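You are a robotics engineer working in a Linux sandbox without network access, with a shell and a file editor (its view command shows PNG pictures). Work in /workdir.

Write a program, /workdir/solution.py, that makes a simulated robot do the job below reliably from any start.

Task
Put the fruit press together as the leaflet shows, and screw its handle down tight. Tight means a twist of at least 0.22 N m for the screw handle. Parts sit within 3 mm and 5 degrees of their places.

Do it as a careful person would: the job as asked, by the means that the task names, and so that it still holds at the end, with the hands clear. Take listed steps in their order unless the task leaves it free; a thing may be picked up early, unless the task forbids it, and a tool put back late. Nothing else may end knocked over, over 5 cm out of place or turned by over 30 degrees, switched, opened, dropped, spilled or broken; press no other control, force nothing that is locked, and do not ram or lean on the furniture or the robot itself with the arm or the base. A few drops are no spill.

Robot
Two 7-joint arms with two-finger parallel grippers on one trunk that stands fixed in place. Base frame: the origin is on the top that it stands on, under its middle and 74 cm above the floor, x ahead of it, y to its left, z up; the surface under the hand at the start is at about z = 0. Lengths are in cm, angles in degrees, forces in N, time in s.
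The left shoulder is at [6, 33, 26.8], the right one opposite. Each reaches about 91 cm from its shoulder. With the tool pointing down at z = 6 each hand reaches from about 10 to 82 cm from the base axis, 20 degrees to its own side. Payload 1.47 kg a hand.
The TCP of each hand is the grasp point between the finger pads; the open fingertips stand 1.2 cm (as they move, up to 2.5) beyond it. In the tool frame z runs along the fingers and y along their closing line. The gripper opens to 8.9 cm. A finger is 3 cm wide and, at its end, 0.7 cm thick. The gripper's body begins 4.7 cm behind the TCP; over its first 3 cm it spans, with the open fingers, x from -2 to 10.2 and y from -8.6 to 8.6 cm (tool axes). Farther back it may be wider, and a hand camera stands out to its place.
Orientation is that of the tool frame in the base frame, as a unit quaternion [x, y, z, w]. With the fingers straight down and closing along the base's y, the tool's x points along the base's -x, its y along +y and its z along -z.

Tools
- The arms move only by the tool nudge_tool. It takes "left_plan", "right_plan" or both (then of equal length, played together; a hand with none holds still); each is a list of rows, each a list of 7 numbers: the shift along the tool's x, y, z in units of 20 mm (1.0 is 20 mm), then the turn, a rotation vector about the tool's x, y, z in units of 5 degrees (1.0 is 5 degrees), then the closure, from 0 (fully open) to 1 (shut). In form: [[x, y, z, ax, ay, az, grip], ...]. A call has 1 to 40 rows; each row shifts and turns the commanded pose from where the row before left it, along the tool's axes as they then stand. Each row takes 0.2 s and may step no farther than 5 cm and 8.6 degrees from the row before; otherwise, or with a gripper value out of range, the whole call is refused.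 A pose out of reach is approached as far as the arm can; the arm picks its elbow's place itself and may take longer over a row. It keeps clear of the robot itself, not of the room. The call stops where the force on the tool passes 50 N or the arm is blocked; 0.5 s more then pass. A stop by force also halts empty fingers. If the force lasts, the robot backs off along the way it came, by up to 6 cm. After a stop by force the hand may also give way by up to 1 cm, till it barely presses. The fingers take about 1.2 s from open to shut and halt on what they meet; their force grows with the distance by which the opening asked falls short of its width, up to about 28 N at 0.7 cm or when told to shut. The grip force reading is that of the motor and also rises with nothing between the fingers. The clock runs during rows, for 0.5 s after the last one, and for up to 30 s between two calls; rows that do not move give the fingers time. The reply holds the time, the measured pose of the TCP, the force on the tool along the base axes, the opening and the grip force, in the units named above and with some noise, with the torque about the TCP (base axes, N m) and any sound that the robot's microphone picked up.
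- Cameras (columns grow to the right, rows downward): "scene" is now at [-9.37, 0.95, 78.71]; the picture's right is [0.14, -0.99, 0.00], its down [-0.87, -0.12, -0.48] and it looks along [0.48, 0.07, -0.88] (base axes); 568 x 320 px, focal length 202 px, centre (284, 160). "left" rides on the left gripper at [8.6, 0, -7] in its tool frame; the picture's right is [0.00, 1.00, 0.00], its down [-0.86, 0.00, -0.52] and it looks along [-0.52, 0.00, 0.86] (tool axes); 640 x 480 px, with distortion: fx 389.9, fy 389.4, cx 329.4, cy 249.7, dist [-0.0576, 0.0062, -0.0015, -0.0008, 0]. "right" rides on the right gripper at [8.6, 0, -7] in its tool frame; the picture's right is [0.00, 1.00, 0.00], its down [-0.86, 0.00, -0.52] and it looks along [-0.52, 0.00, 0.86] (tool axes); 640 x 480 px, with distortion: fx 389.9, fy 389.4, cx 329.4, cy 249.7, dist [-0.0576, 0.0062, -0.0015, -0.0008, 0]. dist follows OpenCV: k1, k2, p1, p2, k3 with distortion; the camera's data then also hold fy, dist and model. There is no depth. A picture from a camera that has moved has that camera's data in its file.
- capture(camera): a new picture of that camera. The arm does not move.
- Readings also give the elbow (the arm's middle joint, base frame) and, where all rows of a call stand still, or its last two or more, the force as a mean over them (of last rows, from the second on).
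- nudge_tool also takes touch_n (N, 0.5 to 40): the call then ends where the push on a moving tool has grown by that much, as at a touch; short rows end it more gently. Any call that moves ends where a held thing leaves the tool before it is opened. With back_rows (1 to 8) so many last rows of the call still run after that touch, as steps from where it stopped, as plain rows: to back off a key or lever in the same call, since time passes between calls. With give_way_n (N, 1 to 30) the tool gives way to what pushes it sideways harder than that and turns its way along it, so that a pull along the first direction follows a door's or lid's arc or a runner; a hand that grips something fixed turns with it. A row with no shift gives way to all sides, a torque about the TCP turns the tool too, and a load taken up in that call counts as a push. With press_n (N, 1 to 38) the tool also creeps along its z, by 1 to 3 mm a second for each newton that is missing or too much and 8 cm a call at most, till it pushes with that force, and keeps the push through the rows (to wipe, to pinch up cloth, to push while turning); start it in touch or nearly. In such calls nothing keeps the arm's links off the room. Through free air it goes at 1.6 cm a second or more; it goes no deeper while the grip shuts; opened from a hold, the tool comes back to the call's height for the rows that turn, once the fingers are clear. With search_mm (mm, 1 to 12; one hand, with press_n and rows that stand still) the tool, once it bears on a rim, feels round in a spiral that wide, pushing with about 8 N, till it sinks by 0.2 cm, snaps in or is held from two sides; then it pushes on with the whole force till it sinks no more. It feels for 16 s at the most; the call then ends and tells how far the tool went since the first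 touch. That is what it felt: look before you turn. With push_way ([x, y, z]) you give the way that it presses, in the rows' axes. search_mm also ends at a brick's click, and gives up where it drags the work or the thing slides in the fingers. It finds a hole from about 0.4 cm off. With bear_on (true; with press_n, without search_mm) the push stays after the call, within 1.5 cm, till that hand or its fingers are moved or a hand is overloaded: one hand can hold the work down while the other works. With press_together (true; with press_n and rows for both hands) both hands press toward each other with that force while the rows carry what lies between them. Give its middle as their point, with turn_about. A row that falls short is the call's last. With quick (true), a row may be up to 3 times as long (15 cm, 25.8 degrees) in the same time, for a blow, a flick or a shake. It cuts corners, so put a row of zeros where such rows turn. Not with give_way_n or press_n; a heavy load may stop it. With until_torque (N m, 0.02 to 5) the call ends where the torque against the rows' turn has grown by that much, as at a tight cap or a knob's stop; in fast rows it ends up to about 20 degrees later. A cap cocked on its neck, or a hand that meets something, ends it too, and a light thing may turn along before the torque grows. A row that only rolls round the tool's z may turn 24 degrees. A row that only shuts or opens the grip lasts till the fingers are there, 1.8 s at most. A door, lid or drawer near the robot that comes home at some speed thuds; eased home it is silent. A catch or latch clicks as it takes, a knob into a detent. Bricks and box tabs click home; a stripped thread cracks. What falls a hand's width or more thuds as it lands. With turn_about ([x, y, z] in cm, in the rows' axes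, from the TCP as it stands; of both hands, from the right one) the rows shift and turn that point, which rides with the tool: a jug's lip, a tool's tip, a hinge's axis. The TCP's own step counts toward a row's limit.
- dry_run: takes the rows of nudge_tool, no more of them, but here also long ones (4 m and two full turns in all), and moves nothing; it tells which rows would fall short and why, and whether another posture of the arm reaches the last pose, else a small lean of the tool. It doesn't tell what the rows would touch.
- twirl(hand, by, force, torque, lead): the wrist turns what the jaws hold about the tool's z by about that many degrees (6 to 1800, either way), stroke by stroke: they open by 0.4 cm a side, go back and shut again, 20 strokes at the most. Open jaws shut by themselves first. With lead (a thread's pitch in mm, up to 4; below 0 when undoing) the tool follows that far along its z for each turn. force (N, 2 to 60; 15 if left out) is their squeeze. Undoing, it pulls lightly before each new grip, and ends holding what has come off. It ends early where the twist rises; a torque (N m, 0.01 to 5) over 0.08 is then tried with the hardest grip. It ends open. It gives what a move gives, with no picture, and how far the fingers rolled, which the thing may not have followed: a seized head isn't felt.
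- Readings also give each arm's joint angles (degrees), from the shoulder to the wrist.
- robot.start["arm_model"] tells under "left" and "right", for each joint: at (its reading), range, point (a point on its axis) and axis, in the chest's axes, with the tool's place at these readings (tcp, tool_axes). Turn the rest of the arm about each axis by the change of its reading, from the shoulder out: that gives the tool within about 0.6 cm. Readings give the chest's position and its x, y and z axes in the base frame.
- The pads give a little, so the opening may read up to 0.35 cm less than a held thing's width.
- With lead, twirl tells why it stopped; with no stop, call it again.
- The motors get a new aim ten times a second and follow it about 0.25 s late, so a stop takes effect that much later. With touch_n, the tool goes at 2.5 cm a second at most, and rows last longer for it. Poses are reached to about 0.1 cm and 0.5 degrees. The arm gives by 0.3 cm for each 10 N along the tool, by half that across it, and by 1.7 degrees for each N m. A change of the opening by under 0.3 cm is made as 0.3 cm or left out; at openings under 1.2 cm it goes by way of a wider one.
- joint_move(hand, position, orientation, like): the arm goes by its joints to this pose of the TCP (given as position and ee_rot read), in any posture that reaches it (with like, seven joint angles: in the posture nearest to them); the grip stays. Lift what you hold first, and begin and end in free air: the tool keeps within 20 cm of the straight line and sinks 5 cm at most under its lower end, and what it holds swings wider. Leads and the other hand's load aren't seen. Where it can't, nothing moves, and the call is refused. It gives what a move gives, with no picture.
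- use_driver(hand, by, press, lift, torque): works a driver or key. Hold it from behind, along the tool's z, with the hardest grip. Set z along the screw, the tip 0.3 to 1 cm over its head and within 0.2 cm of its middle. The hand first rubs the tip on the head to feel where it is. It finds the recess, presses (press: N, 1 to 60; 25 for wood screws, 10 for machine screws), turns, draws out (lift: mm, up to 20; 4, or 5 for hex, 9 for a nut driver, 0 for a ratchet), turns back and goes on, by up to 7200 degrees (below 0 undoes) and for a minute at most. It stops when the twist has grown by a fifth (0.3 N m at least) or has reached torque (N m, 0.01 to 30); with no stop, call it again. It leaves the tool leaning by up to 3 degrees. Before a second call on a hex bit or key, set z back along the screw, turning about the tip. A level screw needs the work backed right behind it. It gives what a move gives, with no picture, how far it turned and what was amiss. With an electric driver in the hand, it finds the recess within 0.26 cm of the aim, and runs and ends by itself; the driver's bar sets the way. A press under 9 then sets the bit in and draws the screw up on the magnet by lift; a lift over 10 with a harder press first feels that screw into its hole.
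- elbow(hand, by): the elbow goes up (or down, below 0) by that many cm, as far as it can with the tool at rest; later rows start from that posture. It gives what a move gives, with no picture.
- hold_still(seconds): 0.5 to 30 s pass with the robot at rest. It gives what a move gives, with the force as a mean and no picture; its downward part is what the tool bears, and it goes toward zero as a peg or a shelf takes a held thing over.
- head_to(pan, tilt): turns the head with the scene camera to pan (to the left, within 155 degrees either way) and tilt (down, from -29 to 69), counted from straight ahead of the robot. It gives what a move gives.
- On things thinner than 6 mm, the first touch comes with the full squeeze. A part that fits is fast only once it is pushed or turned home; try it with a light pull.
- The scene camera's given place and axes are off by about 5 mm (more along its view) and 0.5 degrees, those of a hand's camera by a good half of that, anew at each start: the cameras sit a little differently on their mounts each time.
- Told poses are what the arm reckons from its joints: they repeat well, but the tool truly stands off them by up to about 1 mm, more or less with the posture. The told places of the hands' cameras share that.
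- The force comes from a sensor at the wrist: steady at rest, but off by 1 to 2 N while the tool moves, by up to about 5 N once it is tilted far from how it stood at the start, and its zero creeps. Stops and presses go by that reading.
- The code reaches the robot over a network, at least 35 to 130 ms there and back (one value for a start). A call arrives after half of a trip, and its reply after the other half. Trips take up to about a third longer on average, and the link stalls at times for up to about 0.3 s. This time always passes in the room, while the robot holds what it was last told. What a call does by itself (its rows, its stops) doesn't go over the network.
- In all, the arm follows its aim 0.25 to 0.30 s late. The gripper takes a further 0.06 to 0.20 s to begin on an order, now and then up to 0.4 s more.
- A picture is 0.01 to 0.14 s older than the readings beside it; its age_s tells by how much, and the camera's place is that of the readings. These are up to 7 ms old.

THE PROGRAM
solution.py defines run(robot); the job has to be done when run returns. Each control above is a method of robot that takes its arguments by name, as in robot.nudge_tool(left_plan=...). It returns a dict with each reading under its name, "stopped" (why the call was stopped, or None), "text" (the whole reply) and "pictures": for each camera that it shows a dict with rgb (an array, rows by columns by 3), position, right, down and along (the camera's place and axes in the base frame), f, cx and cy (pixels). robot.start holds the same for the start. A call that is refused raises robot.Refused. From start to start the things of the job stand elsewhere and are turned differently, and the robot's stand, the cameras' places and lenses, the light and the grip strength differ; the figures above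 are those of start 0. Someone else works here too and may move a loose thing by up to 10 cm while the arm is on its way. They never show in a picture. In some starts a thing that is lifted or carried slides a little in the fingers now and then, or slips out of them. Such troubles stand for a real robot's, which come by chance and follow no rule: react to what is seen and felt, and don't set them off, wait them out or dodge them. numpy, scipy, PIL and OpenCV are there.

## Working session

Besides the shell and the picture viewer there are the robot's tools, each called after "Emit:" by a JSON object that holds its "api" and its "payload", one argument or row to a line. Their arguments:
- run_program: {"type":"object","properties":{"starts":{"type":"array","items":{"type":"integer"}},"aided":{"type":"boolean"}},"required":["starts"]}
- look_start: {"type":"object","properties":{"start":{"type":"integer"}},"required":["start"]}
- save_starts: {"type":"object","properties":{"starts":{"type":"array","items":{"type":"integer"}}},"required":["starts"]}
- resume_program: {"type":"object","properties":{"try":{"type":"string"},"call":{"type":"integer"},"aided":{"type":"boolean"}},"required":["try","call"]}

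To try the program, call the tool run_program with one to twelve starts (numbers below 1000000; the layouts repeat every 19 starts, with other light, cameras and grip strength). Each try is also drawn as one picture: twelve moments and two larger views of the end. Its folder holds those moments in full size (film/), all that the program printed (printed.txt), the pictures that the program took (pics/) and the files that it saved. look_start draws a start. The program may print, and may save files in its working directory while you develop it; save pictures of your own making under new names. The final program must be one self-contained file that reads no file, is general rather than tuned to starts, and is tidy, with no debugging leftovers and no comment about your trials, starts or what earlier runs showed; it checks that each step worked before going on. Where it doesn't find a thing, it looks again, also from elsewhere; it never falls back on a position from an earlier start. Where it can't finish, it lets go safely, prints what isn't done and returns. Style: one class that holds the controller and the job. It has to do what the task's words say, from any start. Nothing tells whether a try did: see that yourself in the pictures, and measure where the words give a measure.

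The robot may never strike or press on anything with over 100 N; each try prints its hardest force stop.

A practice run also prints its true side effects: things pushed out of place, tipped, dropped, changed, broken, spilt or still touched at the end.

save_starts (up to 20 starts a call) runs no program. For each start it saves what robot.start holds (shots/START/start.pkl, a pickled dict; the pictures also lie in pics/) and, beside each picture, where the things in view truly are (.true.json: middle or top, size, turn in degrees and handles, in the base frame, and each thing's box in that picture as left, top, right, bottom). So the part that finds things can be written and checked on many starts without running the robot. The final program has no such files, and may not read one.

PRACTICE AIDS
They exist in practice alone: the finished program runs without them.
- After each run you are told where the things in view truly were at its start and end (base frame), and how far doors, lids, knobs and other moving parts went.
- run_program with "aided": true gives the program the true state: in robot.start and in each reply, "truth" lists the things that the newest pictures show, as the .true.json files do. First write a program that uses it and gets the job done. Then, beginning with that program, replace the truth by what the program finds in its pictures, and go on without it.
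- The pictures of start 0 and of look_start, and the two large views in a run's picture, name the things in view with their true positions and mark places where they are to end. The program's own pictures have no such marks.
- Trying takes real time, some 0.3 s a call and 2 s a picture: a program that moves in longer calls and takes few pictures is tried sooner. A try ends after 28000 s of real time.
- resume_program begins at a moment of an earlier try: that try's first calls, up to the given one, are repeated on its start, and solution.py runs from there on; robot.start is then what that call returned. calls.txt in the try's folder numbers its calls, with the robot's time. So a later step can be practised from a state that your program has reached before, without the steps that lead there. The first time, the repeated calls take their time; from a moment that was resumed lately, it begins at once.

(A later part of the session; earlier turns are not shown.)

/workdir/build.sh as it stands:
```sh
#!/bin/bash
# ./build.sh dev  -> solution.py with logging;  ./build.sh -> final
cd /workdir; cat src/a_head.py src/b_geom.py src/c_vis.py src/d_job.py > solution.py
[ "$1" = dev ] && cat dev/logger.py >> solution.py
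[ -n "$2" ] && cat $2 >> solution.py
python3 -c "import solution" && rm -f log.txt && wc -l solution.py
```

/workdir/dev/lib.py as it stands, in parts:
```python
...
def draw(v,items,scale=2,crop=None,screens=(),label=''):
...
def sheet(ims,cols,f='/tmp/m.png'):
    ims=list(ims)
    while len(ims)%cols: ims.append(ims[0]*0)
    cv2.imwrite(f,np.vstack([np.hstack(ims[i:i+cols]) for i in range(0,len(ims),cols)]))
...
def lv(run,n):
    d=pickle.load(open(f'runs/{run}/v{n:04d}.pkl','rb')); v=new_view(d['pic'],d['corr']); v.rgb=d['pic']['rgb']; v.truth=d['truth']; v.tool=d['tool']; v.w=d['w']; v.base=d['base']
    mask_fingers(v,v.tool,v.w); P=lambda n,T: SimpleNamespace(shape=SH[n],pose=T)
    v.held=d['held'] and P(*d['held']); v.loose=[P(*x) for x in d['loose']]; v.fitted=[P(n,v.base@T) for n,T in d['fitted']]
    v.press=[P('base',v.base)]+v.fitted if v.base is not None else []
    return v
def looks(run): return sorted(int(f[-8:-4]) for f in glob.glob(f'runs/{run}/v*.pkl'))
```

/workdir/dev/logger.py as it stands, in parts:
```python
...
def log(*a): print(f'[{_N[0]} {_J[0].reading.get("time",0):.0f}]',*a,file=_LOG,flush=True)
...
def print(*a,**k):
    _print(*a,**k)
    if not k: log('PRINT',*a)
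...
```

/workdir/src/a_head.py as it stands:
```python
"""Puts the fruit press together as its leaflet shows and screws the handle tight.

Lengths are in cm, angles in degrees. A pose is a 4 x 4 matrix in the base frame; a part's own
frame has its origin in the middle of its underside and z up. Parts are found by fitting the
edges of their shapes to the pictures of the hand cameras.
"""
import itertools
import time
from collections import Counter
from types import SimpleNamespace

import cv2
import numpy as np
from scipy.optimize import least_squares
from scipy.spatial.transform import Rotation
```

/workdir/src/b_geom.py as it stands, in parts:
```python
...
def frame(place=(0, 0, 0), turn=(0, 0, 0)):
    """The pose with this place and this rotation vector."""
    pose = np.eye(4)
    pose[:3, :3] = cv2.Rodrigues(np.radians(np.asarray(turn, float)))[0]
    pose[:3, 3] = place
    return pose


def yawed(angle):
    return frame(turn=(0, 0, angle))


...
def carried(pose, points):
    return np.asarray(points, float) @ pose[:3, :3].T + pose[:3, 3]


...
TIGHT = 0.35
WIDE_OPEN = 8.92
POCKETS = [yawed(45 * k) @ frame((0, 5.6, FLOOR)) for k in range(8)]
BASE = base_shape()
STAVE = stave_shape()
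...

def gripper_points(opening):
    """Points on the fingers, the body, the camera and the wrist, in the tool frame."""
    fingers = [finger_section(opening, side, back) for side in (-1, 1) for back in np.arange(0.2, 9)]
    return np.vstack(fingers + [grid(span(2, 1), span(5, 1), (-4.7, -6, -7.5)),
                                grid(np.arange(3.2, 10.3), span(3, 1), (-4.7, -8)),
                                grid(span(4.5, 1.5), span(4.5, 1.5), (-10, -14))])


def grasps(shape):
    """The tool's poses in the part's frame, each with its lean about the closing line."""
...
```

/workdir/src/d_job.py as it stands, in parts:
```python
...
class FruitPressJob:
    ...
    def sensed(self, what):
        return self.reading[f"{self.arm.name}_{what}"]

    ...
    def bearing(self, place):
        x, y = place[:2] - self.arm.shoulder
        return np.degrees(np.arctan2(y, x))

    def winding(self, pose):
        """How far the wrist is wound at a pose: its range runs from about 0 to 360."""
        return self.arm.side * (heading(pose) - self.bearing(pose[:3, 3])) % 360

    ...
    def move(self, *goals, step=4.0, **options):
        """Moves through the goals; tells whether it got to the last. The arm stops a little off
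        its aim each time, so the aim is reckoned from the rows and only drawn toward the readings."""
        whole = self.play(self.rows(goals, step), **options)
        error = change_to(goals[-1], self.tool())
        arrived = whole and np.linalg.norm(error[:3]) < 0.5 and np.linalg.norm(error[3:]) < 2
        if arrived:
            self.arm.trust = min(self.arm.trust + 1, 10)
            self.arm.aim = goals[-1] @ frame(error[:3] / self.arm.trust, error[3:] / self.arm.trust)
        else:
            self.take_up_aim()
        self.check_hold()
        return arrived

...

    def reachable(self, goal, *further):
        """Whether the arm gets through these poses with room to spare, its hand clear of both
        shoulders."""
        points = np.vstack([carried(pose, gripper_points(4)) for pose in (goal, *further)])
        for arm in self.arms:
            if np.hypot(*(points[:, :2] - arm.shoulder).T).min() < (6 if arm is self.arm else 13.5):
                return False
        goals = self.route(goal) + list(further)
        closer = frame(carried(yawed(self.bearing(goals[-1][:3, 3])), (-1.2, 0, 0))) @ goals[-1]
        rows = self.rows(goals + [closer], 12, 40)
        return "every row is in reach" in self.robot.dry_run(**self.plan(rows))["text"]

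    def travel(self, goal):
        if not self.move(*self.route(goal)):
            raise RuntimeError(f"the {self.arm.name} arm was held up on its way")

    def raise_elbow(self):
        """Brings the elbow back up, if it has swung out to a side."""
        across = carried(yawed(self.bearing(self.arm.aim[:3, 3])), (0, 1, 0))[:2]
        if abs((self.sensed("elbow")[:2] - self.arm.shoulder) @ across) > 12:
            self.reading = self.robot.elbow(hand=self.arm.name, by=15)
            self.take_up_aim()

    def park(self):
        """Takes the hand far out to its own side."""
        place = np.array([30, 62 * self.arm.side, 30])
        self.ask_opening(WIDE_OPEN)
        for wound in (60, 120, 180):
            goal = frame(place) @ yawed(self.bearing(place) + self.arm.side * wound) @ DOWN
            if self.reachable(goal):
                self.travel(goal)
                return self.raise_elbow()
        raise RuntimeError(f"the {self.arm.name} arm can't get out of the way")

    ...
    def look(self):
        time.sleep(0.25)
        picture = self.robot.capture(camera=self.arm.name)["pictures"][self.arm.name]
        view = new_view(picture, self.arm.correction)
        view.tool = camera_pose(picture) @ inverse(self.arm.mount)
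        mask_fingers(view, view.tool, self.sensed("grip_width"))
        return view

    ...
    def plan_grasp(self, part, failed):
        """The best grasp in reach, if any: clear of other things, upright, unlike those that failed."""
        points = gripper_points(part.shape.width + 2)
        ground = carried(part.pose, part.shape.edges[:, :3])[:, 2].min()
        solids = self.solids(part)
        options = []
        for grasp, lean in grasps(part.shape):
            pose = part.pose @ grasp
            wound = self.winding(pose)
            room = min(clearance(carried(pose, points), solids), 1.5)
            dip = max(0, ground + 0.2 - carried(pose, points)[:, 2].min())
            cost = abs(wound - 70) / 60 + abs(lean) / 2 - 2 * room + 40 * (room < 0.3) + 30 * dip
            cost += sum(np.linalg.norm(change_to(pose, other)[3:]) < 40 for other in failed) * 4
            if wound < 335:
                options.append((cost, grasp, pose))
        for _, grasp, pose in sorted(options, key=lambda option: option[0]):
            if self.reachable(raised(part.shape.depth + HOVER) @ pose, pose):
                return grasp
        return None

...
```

```bash
cd /workdir && awk '/^\[/{n=substr($1,2)+0} n>=225&&n<=408' runs/015_start43/log.txt | grep -v -E "fit |LOAD" | sed -E 's/ +/ /g; s/\[ /[/g; s/F \[[^]]*\] Mz [^ ]* //' | cut -c1-200 | awk 'NR<=14 || NR>=68'
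```

```text
[225 308] GRASP left stave [34.86 60.39 0.8 ] h-86.9 t0.2 wound 50 lean 0 dry 74
[226 308] l 22 [35.0, 60.38, 16.7] w 2.99 J [61, -95, -64, 130, -77, 113, -75] E [-4, 61, 26]
[228 314] l 1 [35.01, 60.33, 13.99] w 2.99 J [59, -97, -68, 132, -80, 111, -74] E [-5, 61, 25]
[229 316] l 7 {'touch_n': 8} [35.03, 60.34, 11.18] w 2.99 J [57, -96, -73, 134, -82, 106, -75] E [-6, 60, 25]
[230 318] l 1 [35.03, 60.33, 11.16] w 0.99 J [57, -96, -73, 134, -82, 106, -75] E [-6, 60, 25]
[231 319] l 3 [34.98, 60.39, 13.74] w 0.99 J [58, -93, -70, 132, -79, 107, -75] E [-6, 60, 27]
[233 320] SEAT stave [0. 5.6 2.6] h-0.0 t0.0 gap 0
[234 320] l 20 [22.41, 27.5, 16.38] w 0.99 J [38, -72, -19, 173, -18, 78, 36] E [-14, 51, 41]
[236 325] l 1 [22.49, 27.54, 15.57] w 0.99 J [38, -71, -20, 174, -19, 77, 36] E [-14, 50, 41]
[237 327] l 10 {'touch_n': 5} [22.57, 27.56, 14.93] w 0.99 J [37, -71, -20, 175, -20, 75, 36] E [-14, 50, 41] stopped in row 5 (left hand): the force on the tool changed by as much as was asked; the c
[238 328] l 3 {'press_n': 9} [22.53, 27.57, 14.0] w 0.99 J [37, -70, -21, 176, -20, 74, 35] E [-14, 50, 41]
[239 330] l 4 {'touch_n': 8} [22.55, 27.58, 12.98] w 0.99 J [36, -70, -21, 178, -21, 72, 35] E [-14, 50, 42]
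[240 331] l 1 [22.54, 27.58, 12.98] w 1.8 J [36, -70, -21, 178, -21, 72, 35] E [-14, 50, 41]
[241 332] l 3 [22.47, 27.56, 16.93] w 1.8 J [38, -72, -18, 172, -17, 79, 36] E [-14, 50, 41]
[314 449] r 6 {'touch_n': 8} [33.03, -12.99, 4.25] w 6.79 J [-65, 13, 97, 155, -26, 29, -94] E [13, -36, 56]
[315 451] r 1 [33.03, -12.98, 4.25] w 4.81 J [-65, 13, 97, 155, -26, 29, -94] E [13, -36, 56]
[316 453] r 3 [33.08, -13.0, 6.72] w 4.81 J [-76, 20, 108, 154, -32, 37, -90] E [13, -40, 55]
[319 454] SEAT spacer block [0. 0. 11.6] h-150.0 t0.0 gap 0
[320 454] r 25 [22.31, 22.05, 20.92] w 4.81 J [-80, -23, 148, 93, 13, 67, 65] E [6, -17, 52]
[322 461] r 1 [22.53, 21.99, 20.32] w 4.81 J [-80, -24, 148, 93, 13, 66, 65] E [6, -17, 52]
[323 463] r 19 {'touch_n': 5} [22.47, 22.03, 19.49] w 4.81 J [-80, -25, 148, 94, 14, 65, 64] E [6, -16, 52] stopped in row 6 (right hand): the force on the tool changed by as much as was asked; the co
[324 465] r 3 {'press_n': 9} [22.45, 21.98, 18.86] w 4.81 J [-80, -25, 148, 95, 14, 64, 64] E [6, -16, 52]
[325 466] r 13 {'touch_n': 8} [22.46, 22.01, 15.02] w 4.81 J [-79, -28, 147, 98, 17, 59, 63] E [6, -15, 51]
[326 469] r 1 [22.46, 22.01, 15.02] w 5.6 J [-79, -28, 147, 98, 17, 59, 63] E [6, -15, 51]
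[327 471] r 3 [22.58, 21.93, 19.04] w 5.6 J [-80, -25, 148, 95, 14, 64, 64] E [6, -16, 52]
[328 472] SEATED spacer block True
[329 472] GRASP right washer [16.13 -12.58 1.31] h0.0 t0.0 wound 64 lean 0 dry 99
[330 472] r 28 [16.03, -12.6, 7.77] w 5.89 J [44, -38, 27, 175, 24, 43, -133] E [-6, -41, 53]
[332 480] r 1 [16.05, -12.51, 5.33] w 5.89 J [44, -30, 29, 176, 26, 35, -133] E [-4, -39, 54]
[333 481] r 4 {'touch_n': 8} [16.03, -12.48, 4.03] w 5.89 J [43, -26, 30, 176, 26, 30, -133] E [-2, -37, 55]
[334 483] r 1 [16.03, -12.48, 4.04] w 3.8 J [43, -26, 30, 176, 26, 30, -133] E [-2, -37, 55]
[335 484] r 3 [16.04, -12.55, 6.55] w 3.8 J [44, -35, 27, 175, 25, 39, -133] E [-5, -40, 54]
[336 486] SEAT washer [0. 0. 14.2] h60.0 t0.0 gap 0
[337 486] r 14 [22.42, 22.0, 20.11] w 3.8 J [47, 24, 32, 94, -14, 66, -158] E [15, -19, 52]
[339 490] r 1 [22.28, 21.78, 19.33] w 3.8 J [47, 24, 32, 95, -14, 65, -158] E [15, -19, 52]
[340 491] r 10 {'touch_n': 5} [22.24, 21.81, 16.64] w 3.8 J [47, 26, 32, 97, -15, 62, -157] E [16, -19, 51]
[341 494] r 1 [22.24, 21.82, 16.53] w 4.61 J [47, 26, 32, 97, -15, 61, -157] E [16, -19, 51]
[342 495] r 3 [22.27, 21.78, 19.47] w 4.61 J [46, 24, 32, 94, -14, 65, -158] E [15, -19, 52] right hand out of reach, approached as far as the arm can: row 3 (row 3: the arm would meet the other arm; 
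[343 496] SEATED washer True
[350 496] GRASP right handle [16.12 0.99 0.72] h-90.0 t0.1 none dry 107
[353 496] PRINT Trying again, since the right arm can't get out of the way.
[354 496] r 1 [22.27, 21.78, 19.45] w 5.39 J [46, 24, 32, 94, -14, 65, -158] E [15, -19, 52]
[355 499] r 3 [22.26, 21.77, 19.8] w 5.39 J [46, 24, 32, 94, -14, 66, -158] E [15, -19, 52] right hand out of reach, approached as far as the arm can: row 1 (row 1: the arm would meet the other arm; s
[362 500] GRASP right handle [16.12 0.99 0.72] h-90.0 t0.1 none dry 117
[365 500] PRINT Trying again, since the right arm can't get out of the way.
[366 500] r 1 [22.47, 21.65, 19.59] w 6.12 J [46, 24, 32, 94, -14, 66, -158] E [15, -20, 52]
[367 503] r 3 [22.51, 21.64, 19.56] w 6.15 J [46, 24, 32, 94, -14, 66, -158] E [15, -20, 52] stopped in row 1 (left hand): the arm was blocked (upper arm on the other arm); the commanded pose is now t
[368 503] GRASP right handle [16.12 0.99 0.72] h-90.0 t0.1 wound 163 lean 0 dry 121
[369 503] r 24 [22.69, 21.65, 19.78] w 5.39 J [18, 73, 100, 90, -72, 99, -129] E [31, -19, 36] stopped in row 1 (left hand): the arm was blocked (arm near the other arm); the commanded pose is now the
[369 506] PRINT Trying again, since the right arm was held up on its way.
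[370 506] r 1 [22.57, 21.69, 19.83] w 6.21 J [18, 73, 100, 90, -72, 99, -129] E [31, -19, 36]
[371 507] r 3 [22.57, 21.69, 19.83] w 6.21 J [18, 73, 100, 90, -72, 99, -129] E [31, -19, 36] right hand out of reach, approached as far as the arm can: row 1 (row 1: the arm would meet the other arm;
[378 508] GRASP right handle [16.12 0.99 0.72] h-90.0 t0.1 none dry 128
[381 508] PRINT Trying again, since the right arm can't get out of the way.
[382 508] r 1 [22.71, 21.63, 19.71] w 6.93 J [18, 73, 100, 90, -72, 99, -129] E [31, -19, 36]
[383 510] r 3 [22.71, 21.63, 19.71] w 6.93 J [18, 73, 100, 90, -72, 99, -129] E [31, -19, 36] right hand out of reach, approached as far as the arm can: row 1 (row 1: the arm would meet the other arm;
[384 511] GRASP right handle [16.12 0.99 0.72] h-90.0 t0.1 wound 163 lean 0 dry 132
[385 511] r 24 [22.67, 21.63, 19.76] w 5.77 J [18, 73, 100, 90, -73, 100, -128] E [31, -19, 36] stopped in row 1 (right hand): the arm was blocked (hand on the other arm); the commanded pose is now th
[385 512] PRINT Trying again, since the right arm was held up on its way.
[386 512] r 1 [22.68, 21.62, 19.75] w 6.53 J [18, 73, 100, 90, -73, 100, -128] E [31, -19, 36]
[387 514] r 3 [22.71, 21.67, 23.77] w 6.53 J [20, 69, 102, 85, -70, 102, -130] E [30, -19, 38]
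[388 515] GRASP right handle [16.12 0.99 0.72] h-90.0 t0.1 wound 163 lean 0 dry 133
[389 515] r 24 [16.12, 0.95, 9.0] w 5.31 J [-23, 58, 99, 146, -64, 69, 30] E [30, -38, 43]
[391 521] r 1 [16.18, 0.96, 6.4] w 5.31 J [-21, 57, 93, 146, -68, 65, 32] E [31, -37, 43]
[392 523] r 7 {'touch_n': 8} [16.22, 0.99, 3.77] w 5.31 J [-18, 57, 88, 146, -72, 62, 33] E [31, -36, 42]
[393 525] r 1 [16.19, 0.99, 3.79] w 3.39 J [-18, 57, 88, 146, -72, 62, 33] E [31, -36, 42]
[394 526] r 3 [16.15, 0.95, 6.29] w 3.39 J [-21, 57, 93, 146, -68, 65, 32] E [31, -37, 43]
[395 527] SEAT handle [0. 0. 15.8] h180.0 t0.0 gap 0
[396 527] r 18 [22.37, 21.98, 20.49] w 3.39 J [24, 39, 67, 91, -37, 75, 97] E [22, -20, 48]
[398 532] r 1 [22.43, 22.02, 19.84] w 3.39 J [24, 40, 68, 92, -39, 75, 98] E [23, -20, 48]
[399 534] r 4 {'touch_n': 5} [22.47, 22.07, 19.19] w 3.39 J [24, 41, 67, 92, -39, 74, 98] E [23, -20, 48] stopped in row 4 (right hand): the force on the tool changed by as much as was asked; the comm
[400 535] r 3 {'press_n': 9} [22.4, 22.0, 18.79] w 3.39 J [24, 41, 67, 93, -39, 74, 98] E [23, -20, 48]
[401 536] r 1 [22.4, 22.0, 18.79] w 4.15 J [24, 41, 67, 93, -39, 73, 98] E [23, -20, 48]
[402 538] r 3 [22.56, 22.04, 22.42] w 4.15 J [24, 38, 68, 89, -36, 78, 96] E [22, -20, 48]
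[403 539] SEATED handle True
[405 539] r 24 [29.99, -62.11, 29.37] w 8.87 J [-105, 100, 142, 116, -72, 141, -54] E [2, -62, 26]
[405 546] PRINT Stopped, since the right arm was held up on its way. Not done: screw the handle tight.
[407 546] r 1 [30.1, -61.92, 30.03] w 8.87 J [-104, 99, 143, 116, -71, 141, -53] E [2, -62, 27]
[408 547] r 0 {'hand': 'right', 'by': 15} [30.09, -61.92, 30.02] w 8.87 J [-135, 66, 125, 120, -51, 105, -72] E [-9, -54, 41]
```

View /workdir/runs/015_start43/film.png

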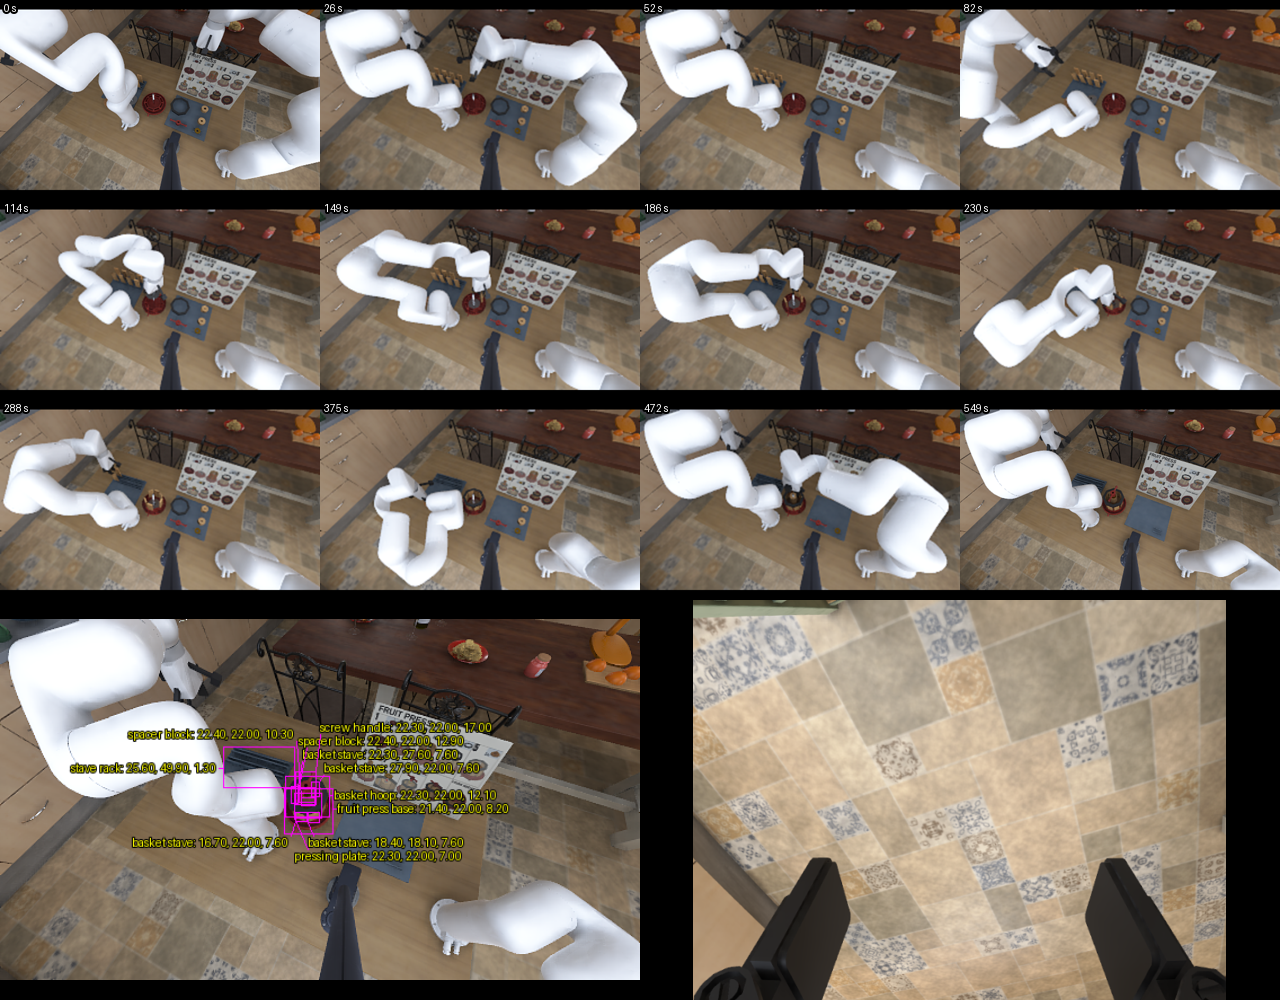

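```bash
cd /workdir && cat > dev/ctx.sh <<'E'
#!/bin/bash
# dev/ctx.sh run pattern before after [width]
grep -B$3 -A$4 -E "$2" runs/$1/log.txt | sed -E 's/ +/ /g; s/\[ /[/g; s/ J \[[^]]*\] E \[[^]]*\]//; s/\(left hand\)|\(right hand\)//; s/; the commanded.*//' | cut -c1-${5:-170}
E
chmod +x dev/ctx.sh; dev/ctx.sh 015_start40 slipped 5 14; echo; dev/ctx.sh 015_start41 slipped 5 2; echo;  dev/ctx.sh 015_start20 missed 6 8; echo;  dev/ctx.sh 015_start42 missed 6 8
```

```text
[153 236] l 8 {'touch_n': 8} [46.79, 26.27, 11.32] F [-0.3, 0.0, 0.3] Mz -0.01 w 3.0
[154 238] l 1 [46.78, 26.27, 11.31] F [-0.3, 0.0, 0.3] Mz -0.01 w 1.0
[155 240] l 3 [46.81, 26.31, 13.79] F [-0.3, 0.1, 0.2] Mz 0.0 w 1.0
[156 241] SEAT stave [-5.6 0. 2.6] h-90.0 t0.0 gap 0
[157 241] l 17 [46.8, 26.31, 14.6] F [-0.2, 0.2, 0.2] Mz -0.01 w 0.0 stopped in row 1 : the held thing left the tool
[157 242] PRINT Trying again, since the stave slipped out of the fingers.
[158 242] l 1 [46.8, 26.31, 14.58] F [-0.2, 0.2, 0.4] Mz 0.0 w 0.8
[159 243] l 3 [46.75, 26.3, 18.59] F [-0.2, 0.2, 0.3] Mz 0.0 w 0.8
[160 244] fit is_seated stave 0.00 [0. 0. 0.] [0. 0. 0.]
[162 244] l 15 [26.5, 2.01, 21.78] F [-0.2, 0.2, 0.3] Mz -0.01 w 8.88
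[163 248] fit is_seated stave 0.13 [-0.11 -0.03 0.54] [-1.87 0.68 -0.1 ]
[165 248] l 14 [26.73, 1.74, 21.75] F [-0.1, 0.0, 0.3] Mz 0.01 w 8.88
[166 252] fit is_seated stave 0.19 [-0.12 0.33 0.6 ] [0.06 -2.15 -0.38]
[166 252] SEATED stave False
[167 252] GRASP left stave [47.05 19.68 0.79] h92.4 t0.2 wound 110 lean 0 dry 34
[168 252] l 10 [47.06, 19.71, 16.77] F [0.0, -0.1, 0.9] Mz 0.01 w 3.0
[169 256] fit approach stave 0.88 [0.06 -0. -0.03] [-0.14 -0.05 -0.14]
[170 256] l 1 [47.02, 19.73, 14.08] F [-0.4, 0.0, 0.6] Mz 0.0 w 3.0
[171 257] l 8 {'touch_n': 8} [47.01, 19.69, 11.29] F [-0.3, -0.3, 0.9] Mz -0.01 w 3.0
[172 259] l 1 [47.04, 19.7, 11.27] F [-0.1, -0.1, 0.6] Mz -0.01 w 1.0

[87 135] l 8 {'touch_n': 8} [41.38, 35.7, 11.31] F [0.2, 0.2, 0.1] Mz 0.0 w 3.0
[88 138] l 1 [41.38, 35.72, 11.31] F [0.3, 0.2, 0.2] Mz 0.0 w 1.0
[89 139] l 3 [41.39, 35.75, 13.84] F [-0.2, 0.6, -0.1] Mz -0.01 w 1.0
[90 140] SEAT stave [-3.96 3.96 2.6 ] h-135.0 t0.0 gap 0
[91 140] l 19 [29.41, -0.17, 29.84] F [-0.3, 0.2, 0.1] Mz 0.0 w 0.0 heard: thud stopped in row 16 : the held thing left the tool
[91 144] PRINT Trying again, since the stave slipped out of the fingers.
[92 144] l 1 [29.36, -0.18, 29.8] F [0.0, 0.4, 0.3] Mz 0.0 w 0.8
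[93 146] l 3 [29.33, -0.17, 33.81] F [0.1, 0.3, 0.3] Mz -0.01 w 0.8
--
[163 248] fit approach stave 0.89 [-0.06 0.05 0.01] [0.1 0.31 -5.58]
[164 248] l 1 [46.64, 28.95, 14.06] F [-0.1, 0.4, 0.0] Mz -0.01 w 3.0
[165 250] l 7 {'touch_n': 8} [46.62, 28.98, 11.34] F [-0.1, 0.4, 0.4] Mz -0.01 w 3.0
[166 252] l 1 [46.61, 29.0, 11.33] F [-0.5, 0.3, 0.3] Mz -0.01 w 1.0
[167 253] l 3 [46.72, 29.02, 13.83] F [-0.3, 0.6, 0.3] Mz -0.02 w 0.0 stopped in row 3 : the held thing left the tool
[167 254] PRINT Trying again, since the stave slipped out of the fingers.
[168 254] l 1 [46.7, 29.02, 13.81] F [-0.2, 0.5, 0.3] Mz -0.01 w 0.8
[169 256] l 3 [46.65, 29.07, 17.87] F [-0.1, 0.0, 0.3] Mz -0.01 w 0.8

[311 427] SEATED spacer block True
[336 427] GRASP right washer [21.35 -24.26 1.29] h-0.0 t0.0 wound 59 lean 8 dry 120
[337 427] r 14 [21.7, -24.41, 8.02] F [-0.4, 0.2, 0.3] Mz 0.01 w 5.88
[338 435] fit approach washer 0.86 [0.07 0.04 0.31] [-0.02 -0.03 -0. ]
[339 435] r 1 [21.93, -24.51, 5.51] F [-0.4, 0.3, -0.1] Mz 0.01 w 5.88
[340 437] r 4 {'touch_n': 8} [21.84, -24.5, 4.7] F [-0.1, 0.2, 0.2] Mz 0.02 w 5.88 right hand out of reach, approached as far as the arm can: row 4 (row 4: the arm would 
[340 438] PRINT Trying again, since the fingers missed the washer.
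[341 438] r 1 [21.84, -24.5, 4.7] F [-0.4, 0.3, -0.1] Mz 0.02 w 6.68
[342 439] r 3 [21.83, -24.47, 8.73] F [-0.2, 0.1, -0.2] Mz 0.02 w 6.68
[368 440] GRASP right washer [21.42 -24.22 1.6 ] h-0.0 t0.0 wound 121 lean 8 dry 146
[369 440] r 18 [21.4, -23.92, 8.1] F [-0.7, 0.3, 0.5] Mz 0.02 w 5.77
[370 449] fit approach washer 0.86 [-0.05 0.01 0.04] [-0.03 0.01 -0. ]
[371 449] r 1 [21.4, -23.73, 5.49] F [-0.8, 0.0, 0.7] Mz 0.02 w 5.8
[372 452] r 4 {'touch_n': 8} [21.43, -23.86, 4.21] F [-0.5, 0.2, 0.3] Mz 0.01 w 5.8
[373 453] r 1 [21.42, -23.85, 4.22] F [-0.4, 0.0, 0.6] Mz 0.01 w 3.72

[117 79] GRASP left sieve disc [21.51 31.81 0.86] h1.0 t8.2 wound 143 lean 16 dry 82
[118 79] l 20 [21.48, 31.25, 9.48] F [-0.1, -0.2, 0.7] Mz 0.01 w 4.42
[119 92] fit approach sieve disc 0.87 [-0.07 -0.03 -0.24] [0.2 -8.21 -0.94]
[120 92] l 1 [21.55, 30.83, 6.47] F [-0.2, -0.2, 0.4] Mz 0.01 w 4.42
[121 94] l 6 {'touch_n': 8} [21.4, 31.26, 4.31] F [0.2, -0.2, -0.1] Mz 0.02 w 4.42
[122 96] l 1 [21.39, 31.25, 4.3] F [-0.1, -0.1, 0.2] Mz 0.01 w 0.0
[122 97] PRINT Trying again, since the fingers missed the sieve disc.
[123 97] l 1 [21.39, 31.25, 4.3] F [-0.2, -0.1, 0.1] Mz 0.01 w 0.8
[124 98] l 3 [21.37, 31.18, 8.24] F [-0.1, 0.1, 0.0] Mz 0.0 w 0.8
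[184 99] GRASP left sieve disc [21.43 31.77 0.63] h0.1 t8.2 wound 185 lean 16 dry 142
[185 99] l 15 [21.59, 31.75, 9.17] F [-0.4, -0.4, 0.3] Mz 0.0 w 4.42
[186 107] fit approach sieve disc 0.03 [0.55 0.06 0.29] [-0.01 -0. -0.01]
[188 107] l 27 [23.9, 33.81, 29.85] F [0.2, 0.3, 0.0] Mz 0.02 w 8.9
[189 113] SEARCH hoop [39.78 -6.43 0.88] h13.8 t0.1; space [34.82 -23.03 0.81] h0.0 t0.1; space [44.29 -22.21 0.87] h-0.0 t0.0; washe [26.13 -22.62 1.25] h-0.0 t0.0; hand
[244 113] GRASP left sieve disc [17.27 23.09 0.23] h-2.0 t0.0 wound 52 lean 16 dry 198
```

```bash
cd /workdir
cat > dev/t_s.py <<'E'
exec(open('dev/lib.py').read())
run='015_start41'; L=[n for n in looks(run) if n>90]
print(L[:40])
ims=[]
for n in (L[0],L[1],L[2],L[24],L[27],L[28]):
    v=lv(run,n); ims.append(draw(v,[],1,label=f'{run} {n}'))
    for t in v.truth:
        if 'stave' in t['name'] and t['tilt']>5: print(n,t)
sheet(ims,3)
E
python3 dev/t_s.py
```

```text
[94, 97, 100, 103, 110, 115, 118, 125, 130, 133, 140, 145, 148, 155, 160, 163, 172, 179, 184, 190, 193, 196, 199, 202, 205, 208, 211, 214, 219, 222, 225, 232, 237, 242, 245, 248, 251, 254, 257, 260]
94 {'name': 'basket stave', 'centre': [33.0, 7.0, 3.1], 'size': [3.6, 1.0, 10.0], 'yaw': -175.0, 'tilt': 57, 'foot_top_z': [-0.1, 6.2]}
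97 {'name': 'basket stave', 'centre': [33.0, 7.0, 3.1], 'size': [3.6, 1.0, 10.0], 'yaw': -175.0, 'tilt': 57, 'foot_top_z': [-0.1, 6.2]}
100 {'name': 'basket stave', 'centre': [33.0, 7.0, 3.1], 'size': [3.6, 1.0, 10.0], 'yaw': -175.0, 'tilt': 57, 'foot_top_z': [-0.1, 6.2]}
205 {'name': 'basket stave', 'centre': [33.0, 7.0, 3.1], 'size': [3.6, 1.0, 10.0], 'yaw': -175.0, 'tilt': 57, 'foot_top_z': [-0.1, 6.2]}
214 {'name': 'basket stave', 'centre': [33.0, 7.0, 3.1], 'size': [3.6, 1.0, 10.0], 'yaw': -175.0, 'tilt': 57, 'foot_top_z': [-0.1, 6.2]}
219 {'name': 'basket stave', 'centre': [33.0, 7.0, 3.1], 'size': [3.6, 1.0, 10.0], 'yaw': -175.0, 'tilt': 57, 'foot_top_z': [-0.1, 6.2]}
```

View /tmp/m.png

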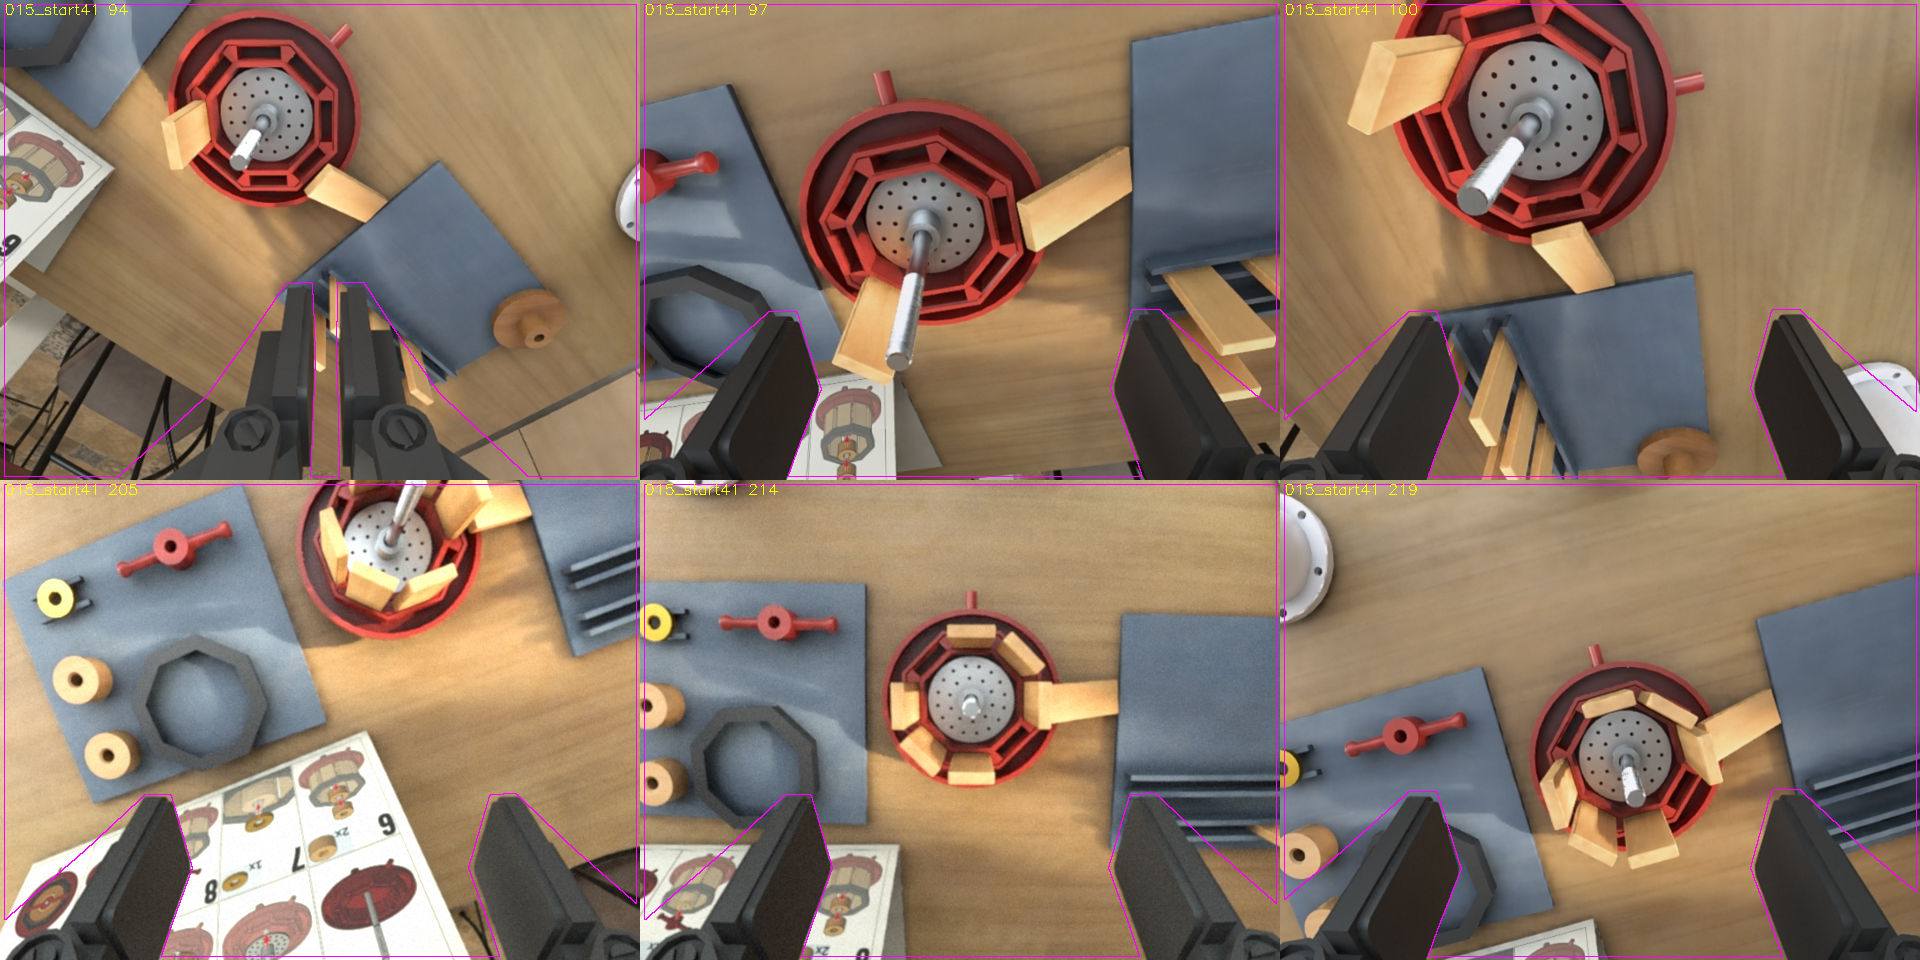

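```bash
cd /workdir && python3 - <<'E'
p='src/d_job.py'; s=open(p).read()
def rep(a,b):
    global s
    assert s.count(a)==1,(s.count(a),a)
    s=s.replace(a,b)
rep('''        arrived = whole and np.linalg.norm(error[:3]) < 0.5 and np.linalg.norm(error[3:]) < 2
        if arrived:
            self.arm.trust = min(self.arm.trust + 1, 10)
            self.arm.aim = goals[-1] @ frame(error[:3] / self.arm.trust, error[3:] / self.arm.trust)
''','''        miss = np.linalg.norm(error[:3])
        arrived = whole and miss < 1.2 and np.linalg.norm(error[3:]) < 3
        if arrived:
            self.arm.trust = trust = min(self.arm.trust + 1, 10)
            self.arm.aim = goals[-1] @ frame(error[:3] / (trust if miss < 0.25 else 1), error[3:] / trust)
''')
rep('''        """Brings the elbow back up, if it has swung out to a side."""
        across = carried(yawed(self.bearing(self.arm.aim[:3, 3])), (0, 1, 0))[:2]
        if abs((self.sensed("elbow")[:2] - self.arm.shoulder) @ across) > 12:
            self.reading = self.robot.elbow(hand=self.arm.name, by=15)
''','''        """Brings the elbow back up, if it has swung far out to a side."""
        if self.sensed("elbow")[2] < 42:
            self.reading = self.robot.elbow(hand=self.arm.name, by=50 - self.sensed("elbow")[2])
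''')
rep('''    def reachable(self, goal, *further):
        """Whether the arm gets through these poses with room to spare, its hand clear of both
        shoulders."""
        points = np.vstack([carried(pose, gripper_points(4)) for pose in (goal, *further)])
        for arm in self.arms:
            if np.hypot(*(points[:, :2] - arm.shoulder).T).min() < (6 if arm is self.arm else 13.5):
                return False
''','''    def crowding(self, pose):
        """By how much the hand comes closer to either shoulder than is comfortable."""
        points = carried(pose, gripper_points(4))[:, :2]
        return max(0, *((10 if arm is self.arm else 17.5) - np.hypot(*(points - arm.shoulder).T).min()
                        for arm in self.arms))

    def strain(self, pose, wound):
        """How ill a pose suits the arm, whose wrist should be wound about this far."""
        return abs(self.winding(pose) - wound) / 60 + self.crowding(pose) + NEVER * (self.winding(pose) > 335)

    def reachable(self, goal, *further):
        """Whether the arm gets through these poses, with room to spare."""
        if max(map(self.crowding, (goal, *further))) > 4:
            return False
''')
rep('''            if self.reachable(goal):
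                self.travel(goal)
                return self.look()
''','''            if self.crowding(goal) < 2 and self.reachable(goal):
                self.travel(goal)
                return self.look()
''')
rep('''            wound = self.winding(pose)
            room = min(''','''            room = min(''')
rep('''cost = abs(wound - 70) / 60 + abs(lean)''','''cost = self.strain(pose, 70) + abs(lean)''')
rep('''            if wound < 335:
                options.append((cost, grasp, pose))
''','''            if cost < NEVER / 2:
                options.append((cost, grasp, pose))
''')
rep('''            wound = self.winding(pose)
            if wound < 335:
                options.append((abs(wound - 90) / 60 + 3 * gap, seat @ yawed(angle), pose, gap))
''','''            cost = self.strain(pose, 90) + 3 * gap
            if cost < NEVER / 2:
                options.append((cost, seat @ yawed(angle), pose, gap))
''')
open(p,'w').write(s)
p='src/b_geom.py'; s=open(p).read()
rep('WIDE_OPEN = 8.92\n','WIDE_OPEN = 8.92\nNEVER = 1000\n')
rep('def gripper_points(opening):','@functools.cache\ndef gripper_points(opening):')
open(p,'w').write(s)
p='src/a_head.py'; s=open(p).read()
rep('import itertools\n','import functools\nimport itertools\n')
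open(p,'w').write(s)
E
python3 --version; ./build.sh dev; grep -h "would" runs/015_start20/log.txt | cut -c120-420 | head -3
```

```text
Python 3.13.15
1188 solution.py
] E [-9, -33, 53] right hand out of reach, approached as far as the arm can: row 4 (row 4: the arm would meet the robot's body; short by 0.3 cm and 0.0 degrees)
```

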